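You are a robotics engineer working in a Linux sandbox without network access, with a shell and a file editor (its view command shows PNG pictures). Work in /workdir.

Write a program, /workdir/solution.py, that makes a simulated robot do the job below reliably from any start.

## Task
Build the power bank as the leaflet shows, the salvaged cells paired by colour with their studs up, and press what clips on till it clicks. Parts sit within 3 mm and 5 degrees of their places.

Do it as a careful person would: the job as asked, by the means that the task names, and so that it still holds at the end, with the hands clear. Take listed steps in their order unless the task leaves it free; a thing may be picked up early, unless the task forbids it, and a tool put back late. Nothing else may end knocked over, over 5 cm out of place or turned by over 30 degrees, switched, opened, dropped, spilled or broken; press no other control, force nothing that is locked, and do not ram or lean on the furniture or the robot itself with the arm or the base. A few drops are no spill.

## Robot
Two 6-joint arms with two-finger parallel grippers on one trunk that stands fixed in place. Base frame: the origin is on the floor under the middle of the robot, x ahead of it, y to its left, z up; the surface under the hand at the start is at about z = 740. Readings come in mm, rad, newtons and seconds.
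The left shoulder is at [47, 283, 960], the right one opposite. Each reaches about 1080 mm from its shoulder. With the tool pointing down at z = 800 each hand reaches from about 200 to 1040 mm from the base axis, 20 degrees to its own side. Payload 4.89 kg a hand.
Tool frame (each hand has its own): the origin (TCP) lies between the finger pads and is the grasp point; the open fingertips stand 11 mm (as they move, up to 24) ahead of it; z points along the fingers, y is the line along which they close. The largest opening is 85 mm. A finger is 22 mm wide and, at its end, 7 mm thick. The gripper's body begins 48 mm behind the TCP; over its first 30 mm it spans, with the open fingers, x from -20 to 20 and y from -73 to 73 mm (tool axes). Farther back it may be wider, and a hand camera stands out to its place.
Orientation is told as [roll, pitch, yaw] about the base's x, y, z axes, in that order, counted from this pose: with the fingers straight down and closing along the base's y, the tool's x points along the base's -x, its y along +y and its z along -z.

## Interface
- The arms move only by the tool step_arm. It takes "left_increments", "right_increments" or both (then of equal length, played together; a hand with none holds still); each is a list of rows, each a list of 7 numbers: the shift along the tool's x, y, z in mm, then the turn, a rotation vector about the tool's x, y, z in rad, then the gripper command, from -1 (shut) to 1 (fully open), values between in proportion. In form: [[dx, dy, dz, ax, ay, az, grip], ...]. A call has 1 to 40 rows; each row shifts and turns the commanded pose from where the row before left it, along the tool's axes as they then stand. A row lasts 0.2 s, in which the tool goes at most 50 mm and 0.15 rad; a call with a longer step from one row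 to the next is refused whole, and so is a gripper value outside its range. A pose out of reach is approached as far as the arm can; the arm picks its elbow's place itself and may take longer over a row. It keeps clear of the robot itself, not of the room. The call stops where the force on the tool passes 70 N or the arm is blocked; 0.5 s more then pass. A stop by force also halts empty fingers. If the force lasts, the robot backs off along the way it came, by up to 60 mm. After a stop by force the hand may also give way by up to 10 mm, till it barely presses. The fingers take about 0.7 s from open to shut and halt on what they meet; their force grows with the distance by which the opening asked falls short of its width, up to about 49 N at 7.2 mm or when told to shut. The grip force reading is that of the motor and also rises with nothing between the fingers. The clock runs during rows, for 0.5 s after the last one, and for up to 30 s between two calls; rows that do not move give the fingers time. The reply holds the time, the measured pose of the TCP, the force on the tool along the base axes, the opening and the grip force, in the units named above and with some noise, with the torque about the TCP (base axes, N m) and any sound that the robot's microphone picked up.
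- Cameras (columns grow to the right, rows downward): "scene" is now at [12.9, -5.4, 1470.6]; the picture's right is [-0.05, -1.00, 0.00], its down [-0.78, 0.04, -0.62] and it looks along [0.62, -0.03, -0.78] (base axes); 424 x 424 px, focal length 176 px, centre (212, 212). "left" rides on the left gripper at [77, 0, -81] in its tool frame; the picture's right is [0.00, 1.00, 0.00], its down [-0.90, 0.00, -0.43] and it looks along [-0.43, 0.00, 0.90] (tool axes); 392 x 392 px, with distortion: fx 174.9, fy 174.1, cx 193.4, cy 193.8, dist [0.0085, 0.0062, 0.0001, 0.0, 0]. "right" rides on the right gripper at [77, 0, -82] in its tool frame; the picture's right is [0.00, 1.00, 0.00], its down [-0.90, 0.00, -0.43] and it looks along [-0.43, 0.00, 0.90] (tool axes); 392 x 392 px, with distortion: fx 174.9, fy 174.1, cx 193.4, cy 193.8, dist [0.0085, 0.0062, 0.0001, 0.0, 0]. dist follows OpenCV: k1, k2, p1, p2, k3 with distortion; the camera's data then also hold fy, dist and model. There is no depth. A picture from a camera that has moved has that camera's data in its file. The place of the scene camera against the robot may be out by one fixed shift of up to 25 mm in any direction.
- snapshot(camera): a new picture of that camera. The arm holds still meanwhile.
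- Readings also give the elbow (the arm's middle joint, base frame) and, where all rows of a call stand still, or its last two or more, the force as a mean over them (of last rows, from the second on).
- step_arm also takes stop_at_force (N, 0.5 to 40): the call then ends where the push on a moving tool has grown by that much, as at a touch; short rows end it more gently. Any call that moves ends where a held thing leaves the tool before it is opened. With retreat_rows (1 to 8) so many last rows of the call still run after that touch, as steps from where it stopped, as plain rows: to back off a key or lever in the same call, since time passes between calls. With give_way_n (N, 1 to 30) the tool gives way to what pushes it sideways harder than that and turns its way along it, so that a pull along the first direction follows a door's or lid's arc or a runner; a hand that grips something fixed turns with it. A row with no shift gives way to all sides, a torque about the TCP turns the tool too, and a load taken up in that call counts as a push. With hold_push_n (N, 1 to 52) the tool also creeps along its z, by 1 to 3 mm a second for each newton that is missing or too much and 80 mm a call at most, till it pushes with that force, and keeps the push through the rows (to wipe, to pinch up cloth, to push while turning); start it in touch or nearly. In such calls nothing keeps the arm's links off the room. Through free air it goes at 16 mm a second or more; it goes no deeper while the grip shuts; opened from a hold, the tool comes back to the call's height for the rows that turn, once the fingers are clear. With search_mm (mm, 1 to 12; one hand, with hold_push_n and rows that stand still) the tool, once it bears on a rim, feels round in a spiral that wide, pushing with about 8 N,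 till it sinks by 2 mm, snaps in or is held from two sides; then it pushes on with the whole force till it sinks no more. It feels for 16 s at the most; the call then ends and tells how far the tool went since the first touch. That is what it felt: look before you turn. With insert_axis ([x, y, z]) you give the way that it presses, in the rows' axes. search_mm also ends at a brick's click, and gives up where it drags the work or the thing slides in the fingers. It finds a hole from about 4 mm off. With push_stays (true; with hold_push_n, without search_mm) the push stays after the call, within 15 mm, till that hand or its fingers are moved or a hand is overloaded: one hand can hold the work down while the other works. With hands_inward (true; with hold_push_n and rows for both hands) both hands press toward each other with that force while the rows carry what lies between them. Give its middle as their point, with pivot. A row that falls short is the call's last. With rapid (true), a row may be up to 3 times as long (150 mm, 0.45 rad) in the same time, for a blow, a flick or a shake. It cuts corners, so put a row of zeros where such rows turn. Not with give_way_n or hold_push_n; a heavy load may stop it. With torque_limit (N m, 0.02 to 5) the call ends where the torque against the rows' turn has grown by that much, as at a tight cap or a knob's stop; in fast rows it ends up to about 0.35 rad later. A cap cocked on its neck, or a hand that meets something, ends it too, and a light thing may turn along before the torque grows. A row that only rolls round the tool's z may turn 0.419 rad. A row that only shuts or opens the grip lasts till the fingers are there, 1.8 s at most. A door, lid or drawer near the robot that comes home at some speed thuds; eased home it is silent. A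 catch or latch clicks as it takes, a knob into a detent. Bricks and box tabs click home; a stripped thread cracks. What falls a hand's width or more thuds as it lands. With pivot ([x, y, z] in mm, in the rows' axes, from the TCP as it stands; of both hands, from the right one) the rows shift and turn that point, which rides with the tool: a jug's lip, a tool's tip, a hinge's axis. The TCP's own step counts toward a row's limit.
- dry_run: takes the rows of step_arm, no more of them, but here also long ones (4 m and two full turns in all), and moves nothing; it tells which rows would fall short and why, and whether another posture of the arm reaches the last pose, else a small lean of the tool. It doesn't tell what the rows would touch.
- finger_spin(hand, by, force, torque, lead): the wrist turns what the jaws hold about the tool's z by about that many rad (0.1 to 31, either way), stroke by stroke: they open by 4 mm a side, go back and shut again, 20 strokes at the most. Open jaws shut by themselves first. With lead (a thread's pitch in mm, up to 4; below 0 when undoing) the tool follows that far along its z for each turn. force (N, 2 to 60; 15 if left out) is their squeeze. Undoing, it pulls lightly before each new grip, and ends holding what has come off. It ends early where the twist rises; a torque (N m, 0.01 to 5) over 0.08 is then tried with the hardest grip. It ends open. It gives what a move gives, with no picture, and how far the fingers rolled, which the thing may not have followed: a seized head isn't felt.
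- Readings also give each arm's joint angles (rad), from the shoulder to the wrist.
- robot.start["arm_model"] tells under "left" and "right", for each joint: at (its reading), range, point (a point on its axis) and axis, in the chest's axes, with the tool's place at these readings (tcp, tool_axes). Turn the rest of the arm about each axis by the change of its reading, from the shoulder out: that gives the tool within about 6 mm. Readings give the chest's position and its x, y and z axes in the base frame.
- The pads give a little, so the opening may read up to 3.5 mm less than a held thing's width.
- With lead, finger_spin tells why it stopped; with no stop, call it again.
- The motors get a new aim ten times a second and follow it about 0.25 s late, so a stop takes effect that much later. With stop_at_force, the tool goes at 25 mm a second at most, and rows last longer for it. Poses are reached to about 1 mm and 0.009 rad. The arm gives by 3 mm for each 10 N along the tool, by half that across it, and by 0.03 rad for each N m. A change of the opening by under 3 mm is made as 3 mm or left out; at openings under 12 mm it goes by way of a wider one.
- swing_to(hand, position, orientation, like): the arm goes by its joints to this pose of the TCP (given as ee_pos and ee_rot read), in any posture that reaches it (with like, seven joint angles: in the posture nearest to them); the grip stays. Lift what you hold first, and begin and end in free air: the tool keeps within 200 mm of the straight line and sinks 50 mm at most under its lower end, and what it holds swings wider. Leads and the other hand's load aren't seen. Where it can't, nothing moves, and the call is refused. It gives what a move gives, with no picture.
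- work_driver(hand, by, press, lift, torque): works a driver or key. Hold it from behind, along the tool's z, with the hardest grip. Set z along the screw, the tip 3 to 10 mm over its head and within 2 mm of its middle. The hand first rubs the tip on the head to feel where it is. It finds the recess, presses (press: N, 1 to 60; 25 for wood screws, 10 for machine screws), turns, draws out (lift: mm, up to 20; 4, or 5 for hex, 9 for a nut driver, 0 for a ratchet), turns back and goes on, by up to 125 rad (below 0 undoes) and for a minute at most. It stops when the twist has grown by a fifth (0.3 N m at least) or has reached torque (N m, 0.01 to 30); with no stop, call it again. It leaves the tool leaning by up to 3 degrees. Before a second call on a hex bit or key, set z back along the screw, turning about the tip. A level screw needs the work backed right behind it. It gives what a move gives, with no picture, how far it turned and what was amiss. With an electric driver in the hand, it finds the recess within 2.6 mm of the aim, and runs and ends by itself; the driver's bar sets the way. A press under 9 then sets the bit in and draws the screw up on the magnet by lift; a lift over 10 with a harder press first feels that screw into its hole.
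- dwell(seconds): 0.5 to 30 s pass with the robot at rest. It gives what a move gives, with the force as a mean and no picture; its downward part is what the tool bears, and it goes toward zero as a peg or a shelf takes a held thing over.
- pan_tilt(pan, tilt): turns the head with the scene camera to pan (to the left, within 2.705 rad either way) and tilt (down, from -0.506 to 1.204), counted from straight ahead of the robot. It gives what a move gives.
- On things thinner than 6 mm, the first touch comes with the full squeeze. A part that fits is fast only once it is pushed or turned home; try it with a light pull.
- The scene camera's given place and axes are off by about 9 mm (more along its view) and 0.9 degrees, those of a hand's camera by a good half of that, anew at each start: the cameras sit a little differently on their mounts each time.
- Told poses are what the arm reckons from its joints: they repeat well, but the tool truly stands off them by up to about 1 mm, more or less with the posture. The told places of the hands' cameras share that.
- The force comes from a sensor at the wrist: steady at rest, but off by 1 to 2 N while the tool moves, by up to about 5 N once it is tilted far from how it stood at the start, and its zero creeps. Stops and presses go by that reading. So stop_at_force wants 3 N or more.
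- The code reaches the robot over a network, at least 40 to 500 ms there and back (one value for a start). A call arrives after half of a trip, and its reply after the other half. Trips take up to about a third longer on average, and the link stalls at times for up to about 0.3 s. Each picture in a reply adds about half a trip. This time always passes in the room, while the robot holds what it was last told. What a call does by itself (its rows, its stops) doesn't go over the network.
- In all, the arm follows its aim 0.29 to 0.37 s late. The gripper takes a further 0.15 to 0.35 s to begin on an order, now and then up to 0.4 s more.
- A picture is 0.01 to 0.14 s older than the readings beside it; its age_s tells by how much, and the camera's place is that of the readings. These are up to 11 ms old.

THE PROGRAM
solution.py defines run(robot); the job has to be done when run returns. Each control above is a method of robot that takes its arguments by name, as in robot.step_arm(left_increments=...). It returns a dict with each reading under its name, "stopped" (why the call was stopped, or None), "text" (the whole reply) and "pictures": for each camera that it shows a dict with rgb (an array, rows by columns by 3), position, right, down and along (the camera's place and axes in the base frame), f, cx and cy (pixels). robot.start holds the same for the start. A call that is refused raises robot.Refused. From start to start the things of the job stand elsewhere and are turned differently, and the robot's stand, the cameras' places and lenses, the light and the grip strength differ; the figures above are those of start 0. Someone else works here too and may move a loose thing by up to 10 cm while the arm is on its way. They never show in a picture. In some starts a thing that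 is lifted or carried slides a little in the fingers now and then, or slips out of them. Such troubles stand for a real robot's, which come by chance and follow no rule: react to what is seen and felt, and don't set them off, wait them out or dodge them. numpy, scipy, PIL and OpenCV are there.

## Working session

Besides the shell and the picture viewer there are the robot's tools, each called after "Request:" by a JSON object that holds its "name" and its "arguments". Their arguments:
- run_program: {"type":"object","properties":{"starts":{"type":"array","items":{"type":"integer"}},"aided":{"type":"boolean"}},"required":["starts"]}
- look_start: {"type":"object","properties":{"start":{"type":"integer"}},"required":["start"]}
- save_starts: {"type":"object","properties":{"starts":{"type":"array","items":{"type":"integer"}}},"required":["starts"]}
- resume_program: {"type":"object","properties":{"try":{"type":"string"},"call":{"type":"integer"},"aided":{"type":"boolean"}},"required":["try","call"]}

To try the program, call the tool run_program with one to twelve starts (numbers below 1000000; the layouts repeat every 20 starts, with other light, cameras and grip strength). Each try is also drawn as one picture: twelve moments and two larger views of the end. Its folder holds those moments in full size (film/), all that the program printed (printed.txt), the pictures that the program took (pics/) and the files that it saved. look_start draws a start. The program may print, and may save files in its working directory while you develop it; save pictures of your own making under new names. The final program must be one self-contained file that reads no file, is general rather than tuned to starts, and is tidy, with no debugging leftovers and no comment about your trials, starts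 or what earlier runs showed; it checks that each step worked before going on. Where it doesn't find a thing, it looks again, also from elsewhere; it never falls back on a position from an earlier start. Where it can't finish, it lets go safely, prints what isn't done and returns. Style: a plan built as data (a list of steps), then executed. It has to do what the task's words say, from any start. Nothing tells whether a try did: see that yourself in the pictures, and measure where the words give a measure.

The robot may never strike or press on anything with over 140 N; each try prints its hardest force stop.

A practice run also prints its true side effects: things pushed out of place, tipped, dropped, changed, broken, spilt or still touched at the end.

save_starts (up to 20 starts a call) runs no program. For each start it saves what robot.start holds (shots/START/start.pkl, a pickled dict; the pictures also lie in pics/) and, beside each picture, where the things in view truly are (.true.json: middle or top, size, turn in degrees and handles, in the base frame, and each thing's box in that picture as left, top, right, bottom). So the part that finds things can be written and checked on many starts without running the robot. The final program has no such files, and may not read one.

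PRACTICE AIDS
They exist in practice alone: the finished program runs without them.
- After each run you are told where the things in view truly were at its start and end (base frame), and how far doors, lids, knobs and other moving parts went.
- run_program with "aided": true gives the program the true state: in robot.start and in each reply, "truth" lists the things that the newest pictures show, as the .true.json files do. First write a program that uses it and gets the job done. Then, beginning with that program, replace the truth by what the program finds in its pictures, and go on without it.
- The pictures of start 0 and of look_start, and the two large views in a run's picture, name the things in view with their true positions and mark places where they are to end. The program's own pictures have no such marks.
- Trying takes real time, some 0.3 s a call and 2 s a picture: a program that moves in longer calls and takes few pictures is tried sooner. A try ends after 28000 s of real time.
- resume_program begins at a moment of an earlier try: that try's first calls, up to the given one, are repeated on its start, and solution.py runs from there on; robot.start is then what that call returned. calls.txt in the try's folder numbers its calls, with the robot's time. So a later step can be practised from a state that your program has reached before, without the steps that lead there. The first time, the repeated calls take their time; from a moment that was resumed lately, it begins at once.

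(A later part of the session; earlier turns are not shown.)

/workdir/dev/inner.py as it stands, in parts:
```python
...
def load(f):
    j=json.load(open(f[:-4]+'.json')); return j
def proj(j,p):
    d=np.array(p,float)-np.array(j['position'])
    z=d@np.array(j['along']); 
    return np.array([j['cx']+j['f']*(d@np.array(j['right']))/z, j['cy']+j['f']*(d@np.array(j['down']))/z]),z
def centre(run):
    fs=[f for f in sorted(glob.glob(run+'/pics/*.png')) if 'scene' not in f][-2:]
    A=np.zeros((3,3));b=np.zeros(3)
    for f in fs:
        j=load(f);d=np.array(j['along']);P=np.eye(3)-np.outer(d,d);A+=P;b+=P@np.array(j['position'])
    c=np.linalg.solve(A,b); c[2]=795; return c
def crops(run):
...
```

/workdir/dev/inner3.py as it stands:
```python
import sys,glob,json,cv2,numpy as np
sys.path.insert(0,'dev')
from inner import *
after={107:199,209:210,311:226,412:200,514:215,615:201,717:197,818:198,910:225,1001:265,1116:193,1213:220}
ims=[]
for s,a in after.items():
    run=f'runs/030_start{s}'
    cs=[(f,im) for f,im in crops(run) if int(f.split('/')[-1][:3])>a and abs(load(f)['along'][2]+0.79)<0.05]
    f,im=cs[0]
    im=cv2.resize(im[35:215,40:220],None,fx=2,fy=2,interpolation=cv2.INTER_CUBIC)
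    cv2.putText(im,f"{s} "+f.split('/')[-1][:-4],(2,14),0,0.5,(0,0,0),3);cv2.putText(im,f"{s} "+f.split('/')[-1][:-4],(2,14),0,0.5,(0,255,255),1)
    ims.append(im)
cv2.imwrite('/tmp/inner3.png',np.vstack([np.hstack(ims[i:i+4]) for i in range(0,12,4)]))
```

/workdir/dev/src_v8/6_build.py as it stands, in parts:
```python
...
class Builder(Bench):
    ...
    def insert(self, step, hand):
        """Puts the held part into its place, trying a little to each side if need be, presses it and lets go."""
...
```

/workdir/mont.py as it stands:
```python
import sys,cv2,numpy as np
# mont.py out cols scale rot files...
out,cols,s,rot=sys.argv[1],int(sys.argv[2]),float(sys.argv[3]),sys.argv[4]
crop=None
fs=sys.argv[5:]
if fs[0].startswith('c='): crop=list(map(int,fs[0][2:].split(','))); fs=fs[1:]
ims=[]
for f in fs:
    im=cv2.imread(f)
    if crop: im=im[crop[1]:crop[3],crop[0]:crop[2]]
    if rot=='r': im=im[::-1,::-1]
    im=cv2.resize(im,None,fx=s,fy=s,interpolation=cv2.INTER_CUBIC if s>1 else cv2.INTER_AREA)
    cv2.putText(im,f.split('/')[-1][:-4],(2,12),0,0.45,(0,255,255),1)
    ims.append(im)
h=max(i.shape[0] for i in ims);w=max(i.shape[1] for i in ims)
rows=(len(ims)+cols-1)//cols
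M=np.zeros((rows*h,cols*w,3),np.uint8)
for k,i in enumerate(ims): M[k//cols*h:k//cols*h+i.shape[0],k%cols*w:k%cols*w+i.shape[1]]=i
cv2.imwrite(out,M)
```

```bash
cd /workdir && cmp solution.py dev/solution_042.py && ls runs/044 && cat dev/inner.py && cat dev/inner2.py && cat dev/inner3.py && cat mont.py
```

```text
ls: cannot access 'runs/044': No such file or directory
```

```bash
cd /workdir; ls -d runs/04*; cat dev/inner.py; echo ------; cat dev/inner2.py; echo -----; cat dev/inner3.py; echo -----; cat mont.py
```

```text
runs/040_start63
runs/041_start2600
runs/041_start2701
runs/041_start2802
runs/041_start2903
runs/041_start3004
runs/041_start3105
runs/041_start3209
runs/041_start3310
runs/041_start3411
runs/041_start3513
runs/041_start3614
runs/041_start3716
runs/042_start2802
runs/043_start2802
runs/044_start4002
runs/044_start4106
runs/044_start4207
runs/044_start4309
runs/044_start4411
runs/044_start4512
runs/044_start4615
runs/044_start4717
runs/044_start4818
runs/044_start4919
runs/044_start5001
runs/044_start5116
import sys,glob,json,cv2,numpy as np
def load(f):
    j=json.load(open(f[:-4]+'.json')); return j
def proj(j,p):
    d=np.array(p,float)-np.array(j['position'])
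    z=d@np.array(j['along']); 
    return np.array([j['cx']+j['f']*(d@np.array(j['right']))/z, j['cy']+j['f']*(d@np.array(j['down']))/z]),z
def centre(run):
    fs=[f for f in sorted(glob.glob(run+'/pics/*.png')) if 'scene' not in f][-2:]
    A=np.zeros((3,3));b=np.zeros(3)
    for f in fs:
        j=load(f);d=np.array(j['along']);P=np.eye(3)-np.outer(d,d);A+=P;b+=P@np.array(j['position'])
    c=np.linalg.solve(A,b); c[2]=795; return c
def crops(run):
    out=[]; c=centre(run)
    for f in sorted(glob.glob(run+'/pics/*.png')):
        if 'scene' in f: continue
        j=load(f)
        uv,z=proj(j,c)
        if z<60 or z>260 or np.abs(uv-196).max()>95: continue
        im=cv2.imread(f); r=95*j['f']/z
        M=np.array([[-130/r,0,130+uv[0]*130/r],[0,-130/r,130+uv[1]*130/r]])
        out.append((f,cv2.warpAffine(im,M,(260,260),flags=cv2.INTER_CUBIC)))
    return out
if __name__=='__main__':
    cs=crops(sys.argv[1]); n=len(cs); cols=10; s=0.55
    ims=[]
    for f,im in cs:
        im=cv2.resize(im,None,fx=s,fy=s,interpolation=cv2.INTER_AREA); cv2.putText(im,f.split('/')[-1][:-4],(2,12),0,0.4,(0,255,255),1); ims.append(im)
    while len(ims)%cols: ims.append(ims[0]*0)
    cv2.imwrite('/tmp/inner.png',np.vstack([np.hstack(ims[i:i+cols]) for i in range(0,len(ims),cols)]))
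------
import sys,glob,json,cv2,numpy as np
sys.path.insert(0,'dev')
from inner import *
rows=[]
for s in [107,209,311,412,514,615,717,818,910,1001,1116,1213]:
    run=f'runs/030_start{s}'
    cs=[]
    for f,im in crops(run):
        j=load(f)
        c=centre(run); uv,z=proj(j,c)
        if abs(j["along"][2]+0.79)>0.12 or np.abs(uv-196).max()>60: continue
        h=cv2.cvtColor(im[80:180,80:180],cv2.COLOR_BGR2HSV).astype(float)
        orange=((h[...,0]>5)&(h[...,0]<20)&(h[...,1]>125)).mean()
        red=(((h[...,0]<6)|(h[...,0]>174))&(h[...,1]>150)&(h[...,2]>90)).mean()
        white=((h[...,1]<45)&(h[...,2]>150)).mean()
        hh=cv2.cvtColor(im[40:220,40:220],cv2.COLOR_BGR2HSV).astype(float)
        blue=((hh[...,0]>100)&(hh[...,0]<115)&(hh[...,1]>90)&(hh[...,2]>110)).mean()
        cs.append((f,im,orange,red,white,blue))
    k=next(i for i,c in enumerate(cs) if c[2]>0.3)
    fuse=cs[k-1]
    b=max(range(k),key=lambda i:cs[i][5]+1e-4*i)
    pair=[]
    for c in (cs[b],fuse):
        im=c[1].copy(); cv2.putText(im,f"{s} "+c[0].split('/')[-1][:-4],(2,14),0,0.5,(0,0,0),3);cv2.putText(im,f"{s} "+c[0].split('/')[-1][:-4],(2,14),0,0.5,(0,255,255),1); pair.append(im)
    rows.append(np.hstack(pair))
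cv2.imwrite('/tmp/inner2.png',np.vstack([np.hstack(rows[i:i+3]) for i in range(0,12,3)]))
-----
import sys,glob,json,cv2,numpy as np
sys.path.insert(0,'dev')
from inner import *
after={107:199,209:210,311:226,412:200,514:215,615:201,717:197,818:198,910:225,1001:265,1116:193,1213:220}
ims=[]
for s,a in after.items():
    run=f'runs/030_start{s}'
    cs=[(f,im) for f,im in crops(run) if int(f.split('/')[-1][:3])>a and abs(load(f)['along'][2]+0.79)<0.05]
    f,im=cs[0]
    im=cv2.resize(im[35:215,40:220],None,fx=2,fy=2,interpolation=cv2.INTER_CUBIC)
    cv2.putText(im,f"{s} "+f.split('/')[-1][:-4],(2,14),0,0.5,(0,0,0),3);cv2.putText(im,f"{s} "+f.split('/')[-1][:-4],(2,14),0,0.5,(0,255,255),1)
    ims.append(im)
cv2.imwrite('/tmp/inner3.png',np.vstack([np.hstack(ims[i:i+4]) for i in range(0,12,4)]))
-----
import sys,cv2,numpy as np
# mont.py out cols scale rot files...
out,cols,s,rot=sys.argv[1],int(sys.argv[2]),float(sys.argv[3]),sys.argv[4]
crop=None
fs=sys.argv[5:]
if fs[0].startswith('c='): crop=list(map(int,fs[0][2:].split(','))); fs=fs[1:]
ims=[]
for f in fs:
    im=cv2.imread(f)
    if crop: im=im[crop[1]:crop[3],crop[0]:crop[2]]
    if rot=='r': im=im[::-1,::-1]
    im=cv2.resize(im,None,fx=s,fy=s,interpolation=cv2.INTER_CUBIC if s>1 else cv2.INTER_AREA)
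    cv2.putText(im,f.split('/')[-1][:-4],(2,12),0,0.45,(0,255,255),1)
    ims.append(im)
h=max(i.shape[0] for i in ims);w=max(i.shape[1] for i in ims)
rows=(len(ims)+cols-1)//cols
M=np.zeros((rows*h,cols*w,3),np.uint8)
for k,i in enumerate(ims): M[k//cols*h:k//cols*h+i.shape[0],k%cols*w:k%cols*w+i.shape[1]]=i
cv2.imwrite(out,M)
```

```bash
cd /workdir && cat > dev/inner4.py <<'EOF'
import sys,glob,json,cv2,numpy as np
sys.path.insert(0,'dev')
from inner import *
runs=sorted(glob.glob('runs/044_start*'))
def lab(im,t):
    im=im.copy(); cv2.putText(im,t,(2,14),0,0.5,(0,0,0),3);cv2.putText(im,t,(2,14),0,0.5,(0,255,255),1); return im
rows=[]
for run in runs:
    s=run.split('start')[1]
    cs=[]
    c=centre(run)
    for f,im in crops(run):
        j=load(f)
        uv,z=proj(j,c)
        if abs(j["along"][2]+0.79)>0.12 or np.abs(uv-196).max()>60: continue
        h=cv2.cvtColor(im[80:180,80:180],cv2.COLOR_BGR2HSV).astype(float)
        orange=((h[...,0]>5)&(h[...,0]<20)&(h[...,1]>125)).mean()
        hh=cv2.cvtColor(im[40:220,40:220],cv2.COLOR_BGR2HSV).astype(float)
        blue=((hh[...,0]>100)&(hh[...,0]<115)&(hh[...,1]>90)&(hh[...,2]>110)).mean()
        cs.append((f,im,orange,blue))
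    k=next(i for i,c in enumerate(cs) if c[2]>0.3)
    b=max(range(k),key=lambda i:cs[i][3]+1e-4*i)
    print(s,cs[b][0][-14:],cs[k-1][0][-14:],cs[k][0][-14:])
    rows.append(np.hstack([lab(c[1],s+' '+c[0].split('/')[-1][:-4]) for c in (cs[b],cs[k-1])]))
cv2.imwrite('/tmp/inner4.png',np.vstack([np.hstack(rows[i:i+3]) for i in range(0,12,3)]))
EOF
python3 dev/inner4.py; ls runs/044_start4002 | head; cat runs/044_start4002/printed.txt
```

```text
4002 s/206_left.png s/351_left.png s/379_left.png
4106 s/220_left.png s/310_left.png s/341_left.png
4207 s/203_left.png s/328_left.png s/359_left.png
4309 s/242_left.png s/390_left.png s/419_left.png
4411 s/220_left.png s/356_left.png s/381_left.png
4512 s/266_left.png s/332_left.png s/363_left.png
4615 s/236_left.png s/324_left.png s/358_left.png
4717 s/217_left.png s/326_left.png s/351_left.png
4818 s/288_left.png s/471_left.png s/504_left.png
4919 s/268_left.png /393_right.png /415_right.png
5001 s/203_left.png s/369_left.png s/395_left.png
5116 /301_right.png s/414_left.png s/442_left.png
calls.txt
film
film.png
pics
printed.txt
solution.py
The power bank is built.
```

View /tmp/inner4.png

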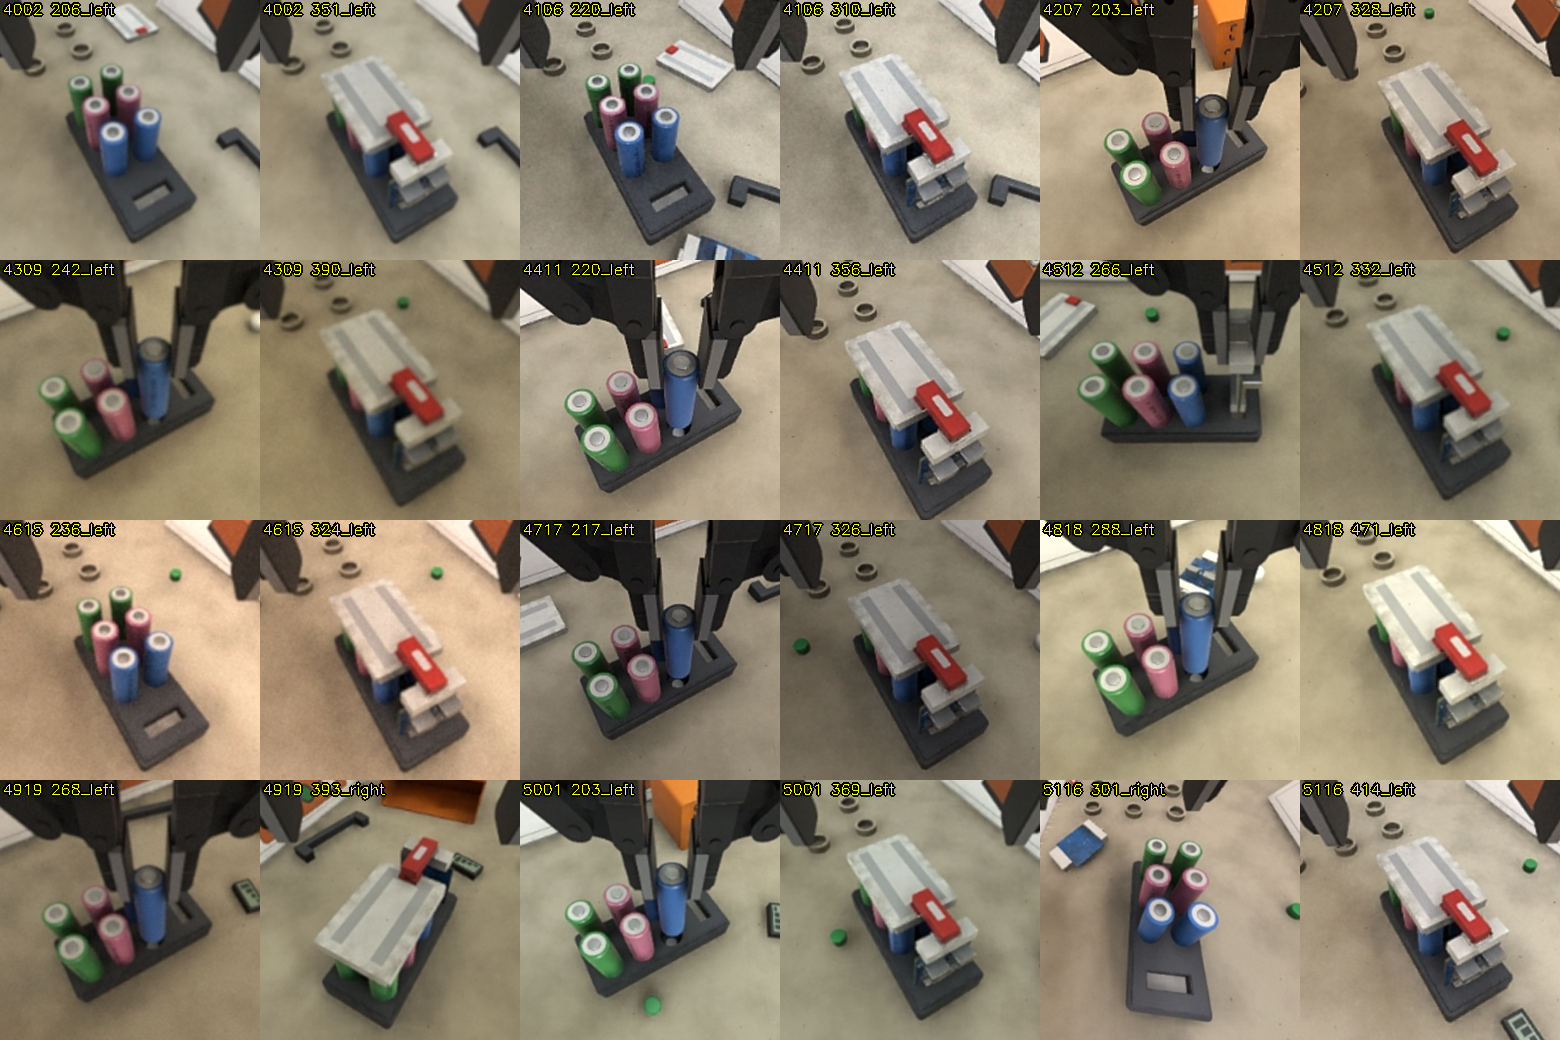

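```bash
cd /workdir && cat > dev/inner5.py <<'EOF'
import sys,glob,json,cv2,numpy as np
sys.path.insert(0,'dev')
from inner import *
after={4002:205,4106:219,4207:203,4309:242,4411:220,4512:230,4615:235,4717:217,4818:288,4919:268,5001:203,5116:300}
ims=[]
for s,a in after.items():
    run=f'runs/044_start{s}'
    cs=[(f,im) for f,im in crops(run) if int(f.split('/')[-1][:3])>a and abs(load(f)['along'][2]+0.79)<0.05]
    f,im=cs[0]
    im=cv2.resize(im[35:215,40:220],None,fx=2,fy=2,interpolation=cv2.INTER_CUBIC)
    cv2.putText(im,f"{s} "+f.split('/')[-1][:-4],(2,14),0,0.5,(0,0,0),3);cv2.putText(im,f"{s} "+f.split('/')[-1][:-4],(2,14),0,0.5,(0,255,255),1)
    ims.append(im)
cv2.imwrite('/tmp/inner5.png',np.vstack([np.hstack(ims[i:i+4]) for i in range(0,12,4)]))
# finished tops
rows=[]
for s in after:
    run=f'runs/044_start{s}'
    fs=[f for f in sorted(glob.glob(run+'/pics/*.png')) if 'scene' not in f][-2:]
    c=centre(run); c[2]=830
    pair=[]
    for f in fs:
        j=load(f); uv,z=proj(j,c); im=cv2.imread(f); r=85*j['f']/z
        M=np.array([[-130/r,0,130+uv[0]*130/r],[0,-130/r,130+uv[1]*130/r]])
        im=cv2.warpAffine(im,M,(260,260),flags=cv2.INTER_CUBIC)
        t=f"{s} "+f.split('/')[-1][:-4]
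        cv2.putText(im,t,(2,14),0,0.5,(0,0,0),3);cv2.putText(im,t,(2,14),0,0.5,(0,255,255),1)
        pair.append(im)
    rows.append(np.hstack(pair))
cv2.imwrite('/tmp/tops.png',np.vstack([np.hstack(rows[i:i+3]) for i in range(0,12,3)]))
EOF
python3 dev/inner5.py
```

```text
(no output)
```

View /tmp/inner5.png

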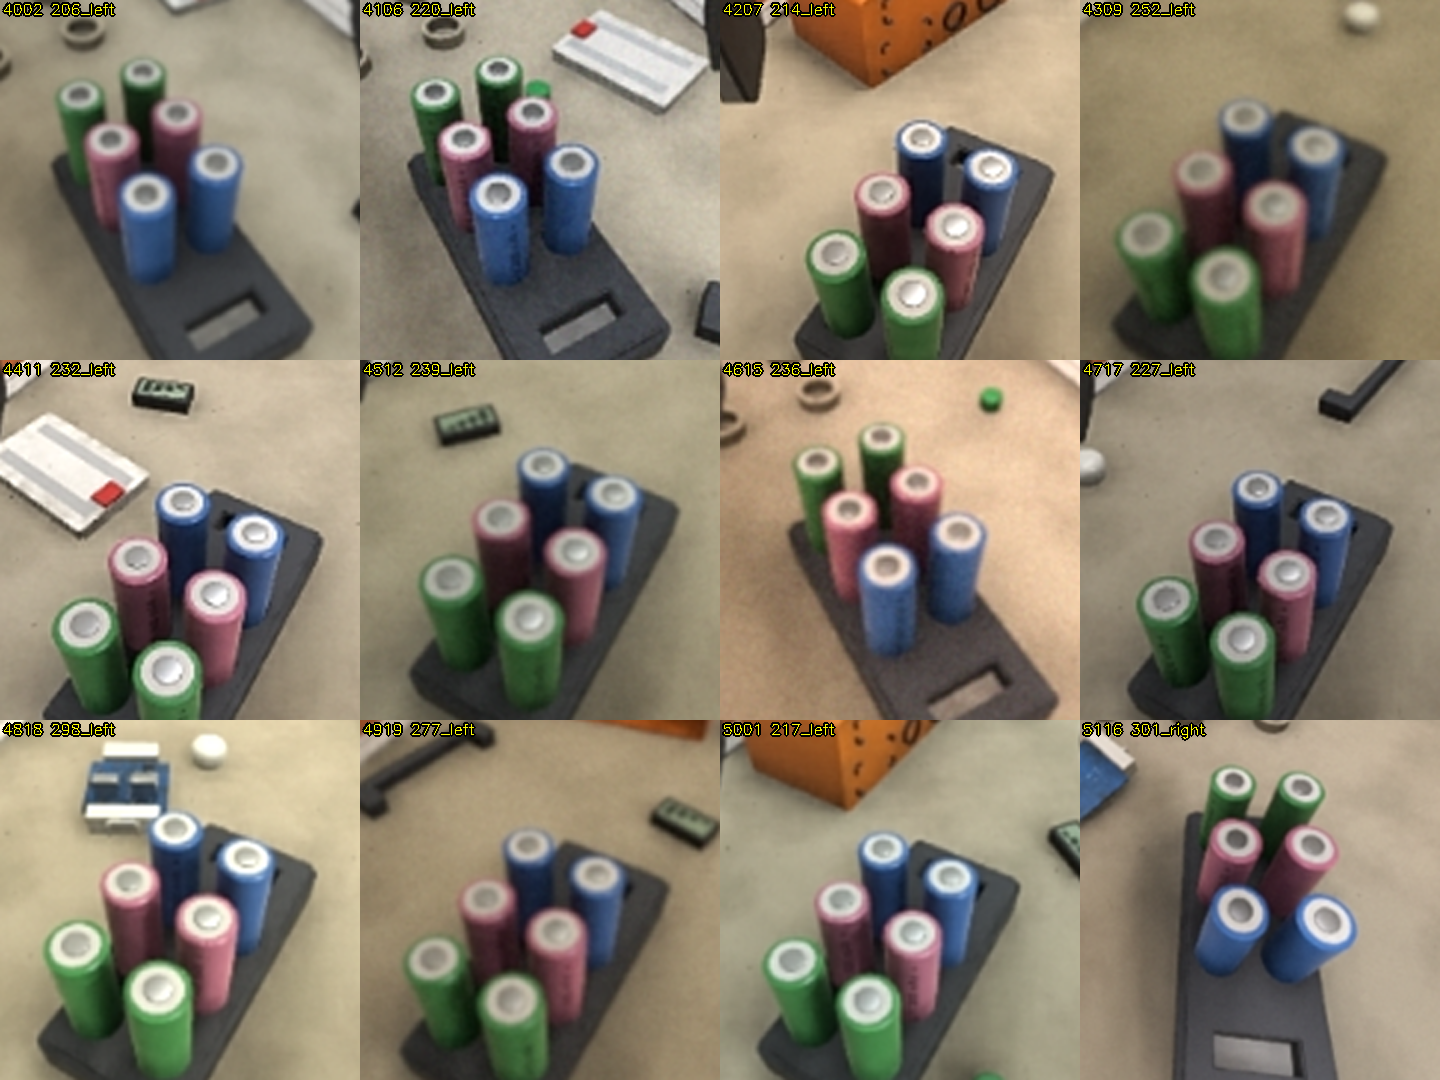

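View /tmp/tops.png

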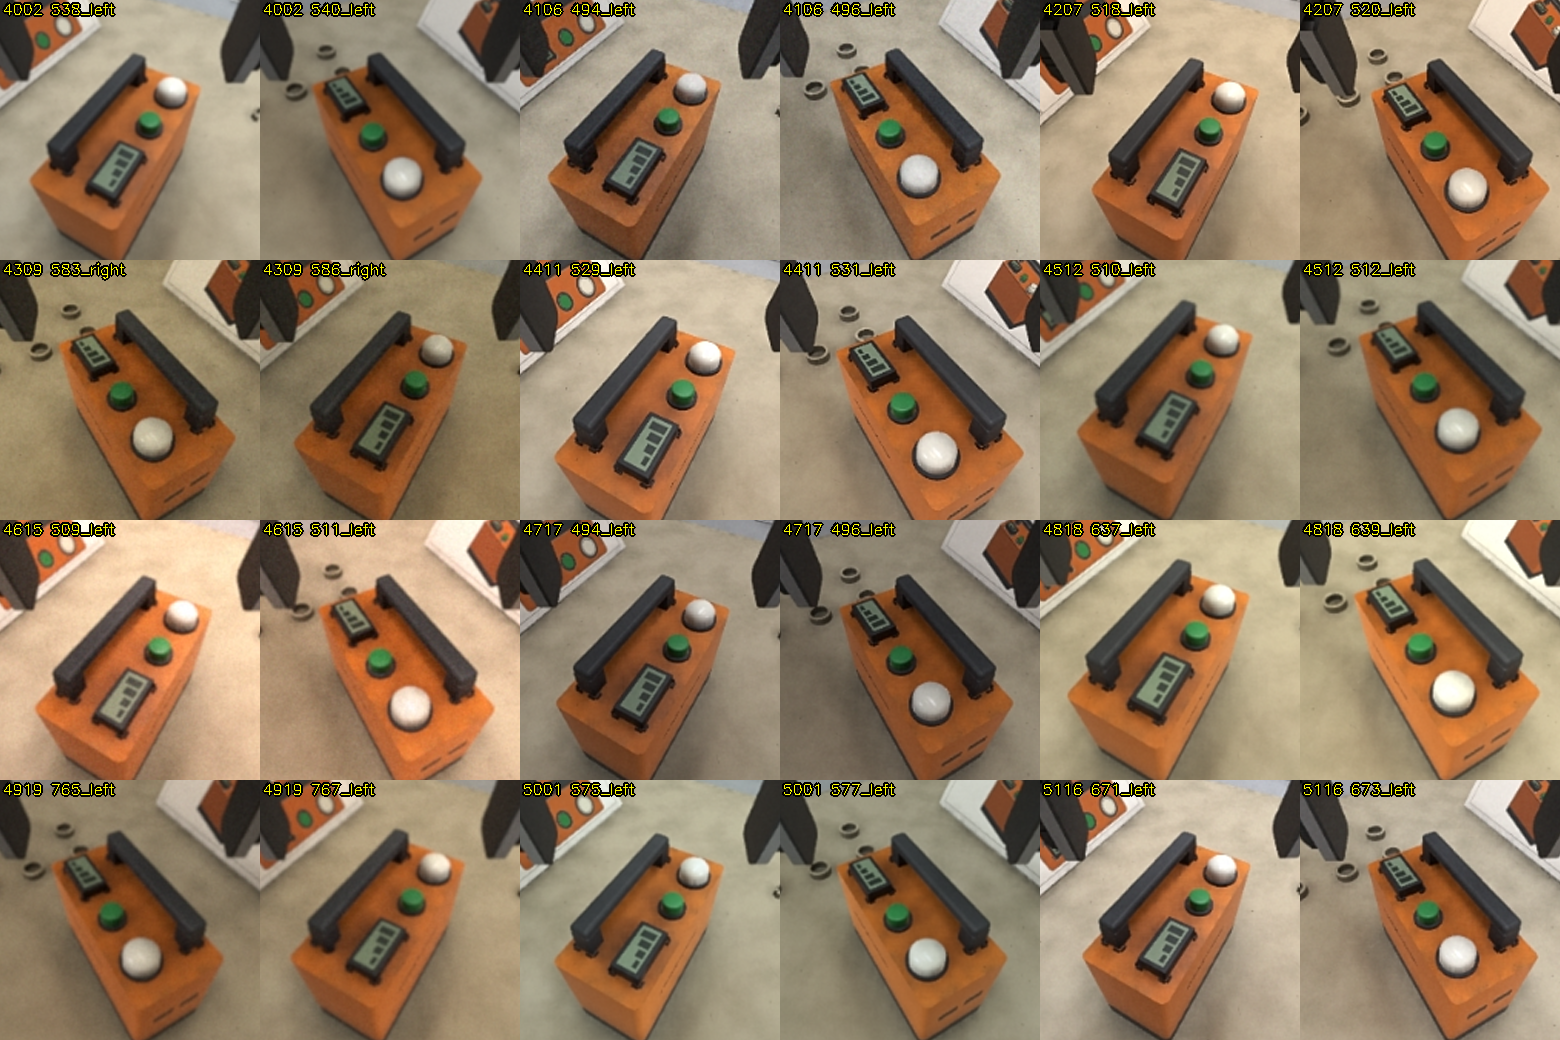

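```bash
cd /workdir && cat > dev/inner6.py <<'EOF'
import sys,glob,json,cv2,numpy as np
sys.path.insert(0,'dev')
from inner import *
run='runs/042_start2802'
cs=[(f,im) for f,im in crops(run) if abs(load(f)['along'][2]+0.79)<0.05]
ims=[]
for f,im in cs:
    im=cv2.resize(im,None,fx=.75,fy=.75,interpolation=cv2.INTER_AREA); cv2.putText(im,f.split('/')[-1][:-4],(2,12),0,0.4,(0,255,255),1); ims.append(im)
while len(ims)%8: ims.append(ims[0]*0)
print(len(cs))
cv2.imwrite('/tmp/inner6.png',np.vstack([np.hstack(ims[i:i+8]) for i in range(0,len(ims),8)]))
EOF
python3 dev/inner6.py; for r in runs/042_start2802 runs/044_start*; do echo "== $r $(cmp $r/solution.py solution.py && echo same)"; cat $r/printed.txt; done; echo; grep -n -i -E "open\(|pickle|truth|start [0-9]|runs/|debug|TODO|\btrial" solution.py; python3 -m py_compile solution.py && wc -l solution.py
```

```text
40
== runs/042_start2802 same
The power bank is built.
== runs/044_start4002 same
The power bank is built.
== runs/044_start4106 same
The power bank is built.
== runs/044_start4207 same
The power bank is built.
== runs/044_start4309 same
green cell: the green cell slipped out of the fingers
fuse: the fuse is not between the fingers
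The power bank is built.
== runs/044_start4411 same
The power bank is built.
== runs/044_start4512 same
The power bank is built.
== runs/044_start4615 same
The power bank is built.
== runs/044_start4717 same
pink cell: the pink cell slipped out of the fingers
The power bank is built.
== runs/044_start4818 same
green cell: the green cell slipped out of the fingers
green cell: the green cell is not between the fingers
board: the board slipped out of the fingers
plate: the plate slipped out of the fingers
The power bank is built.
== runs/044_start4919 same
pink cell: the pink cell slipped out of the fingers
handle: the handle slipped out of the fingers
handle: the right hand finds no clear way
handle: the handle does not sit in its place
handle: the fingers did not close on the handle
handle: the fingers did not close on the handle
handle: the handle is not between the fingers
The power bank is built.
== runs/044_start5001 same
fuse: the fuse is not between the fingers
The power bank is built.
== runs/044_start5116 same
green cell: the green cell slipped out of the fingers
board: the board slipped out of the fingers
board: the board slipped out of the fingers
lens: the lens does not go in
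The power bank is built.

1826 solution.py
```

View /tmp/inner6.png

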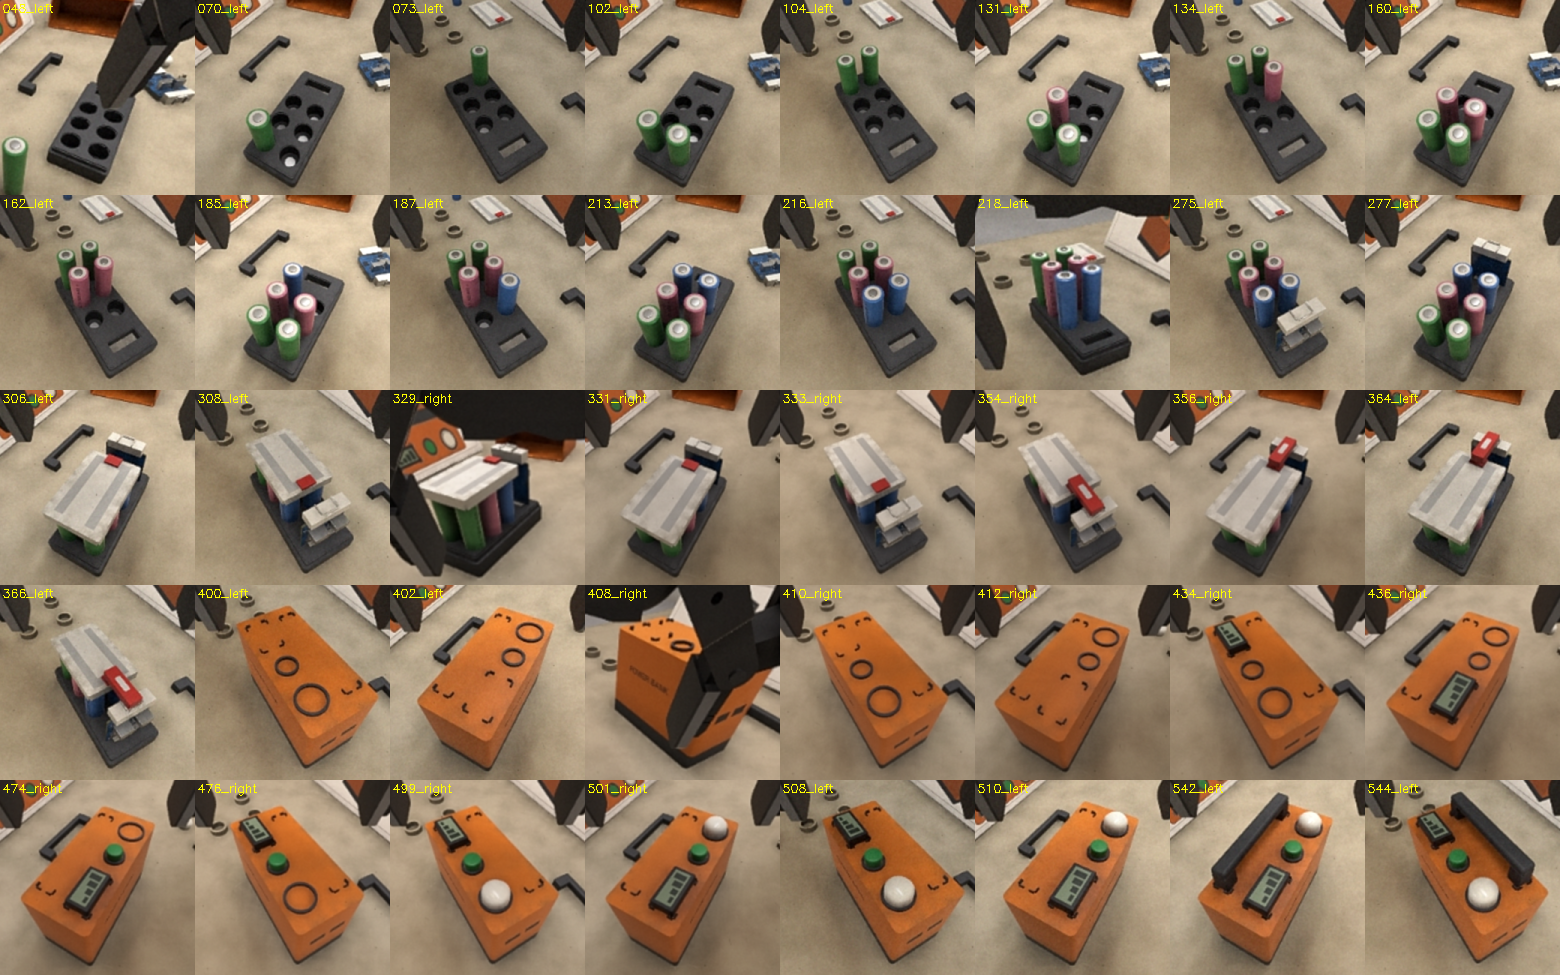

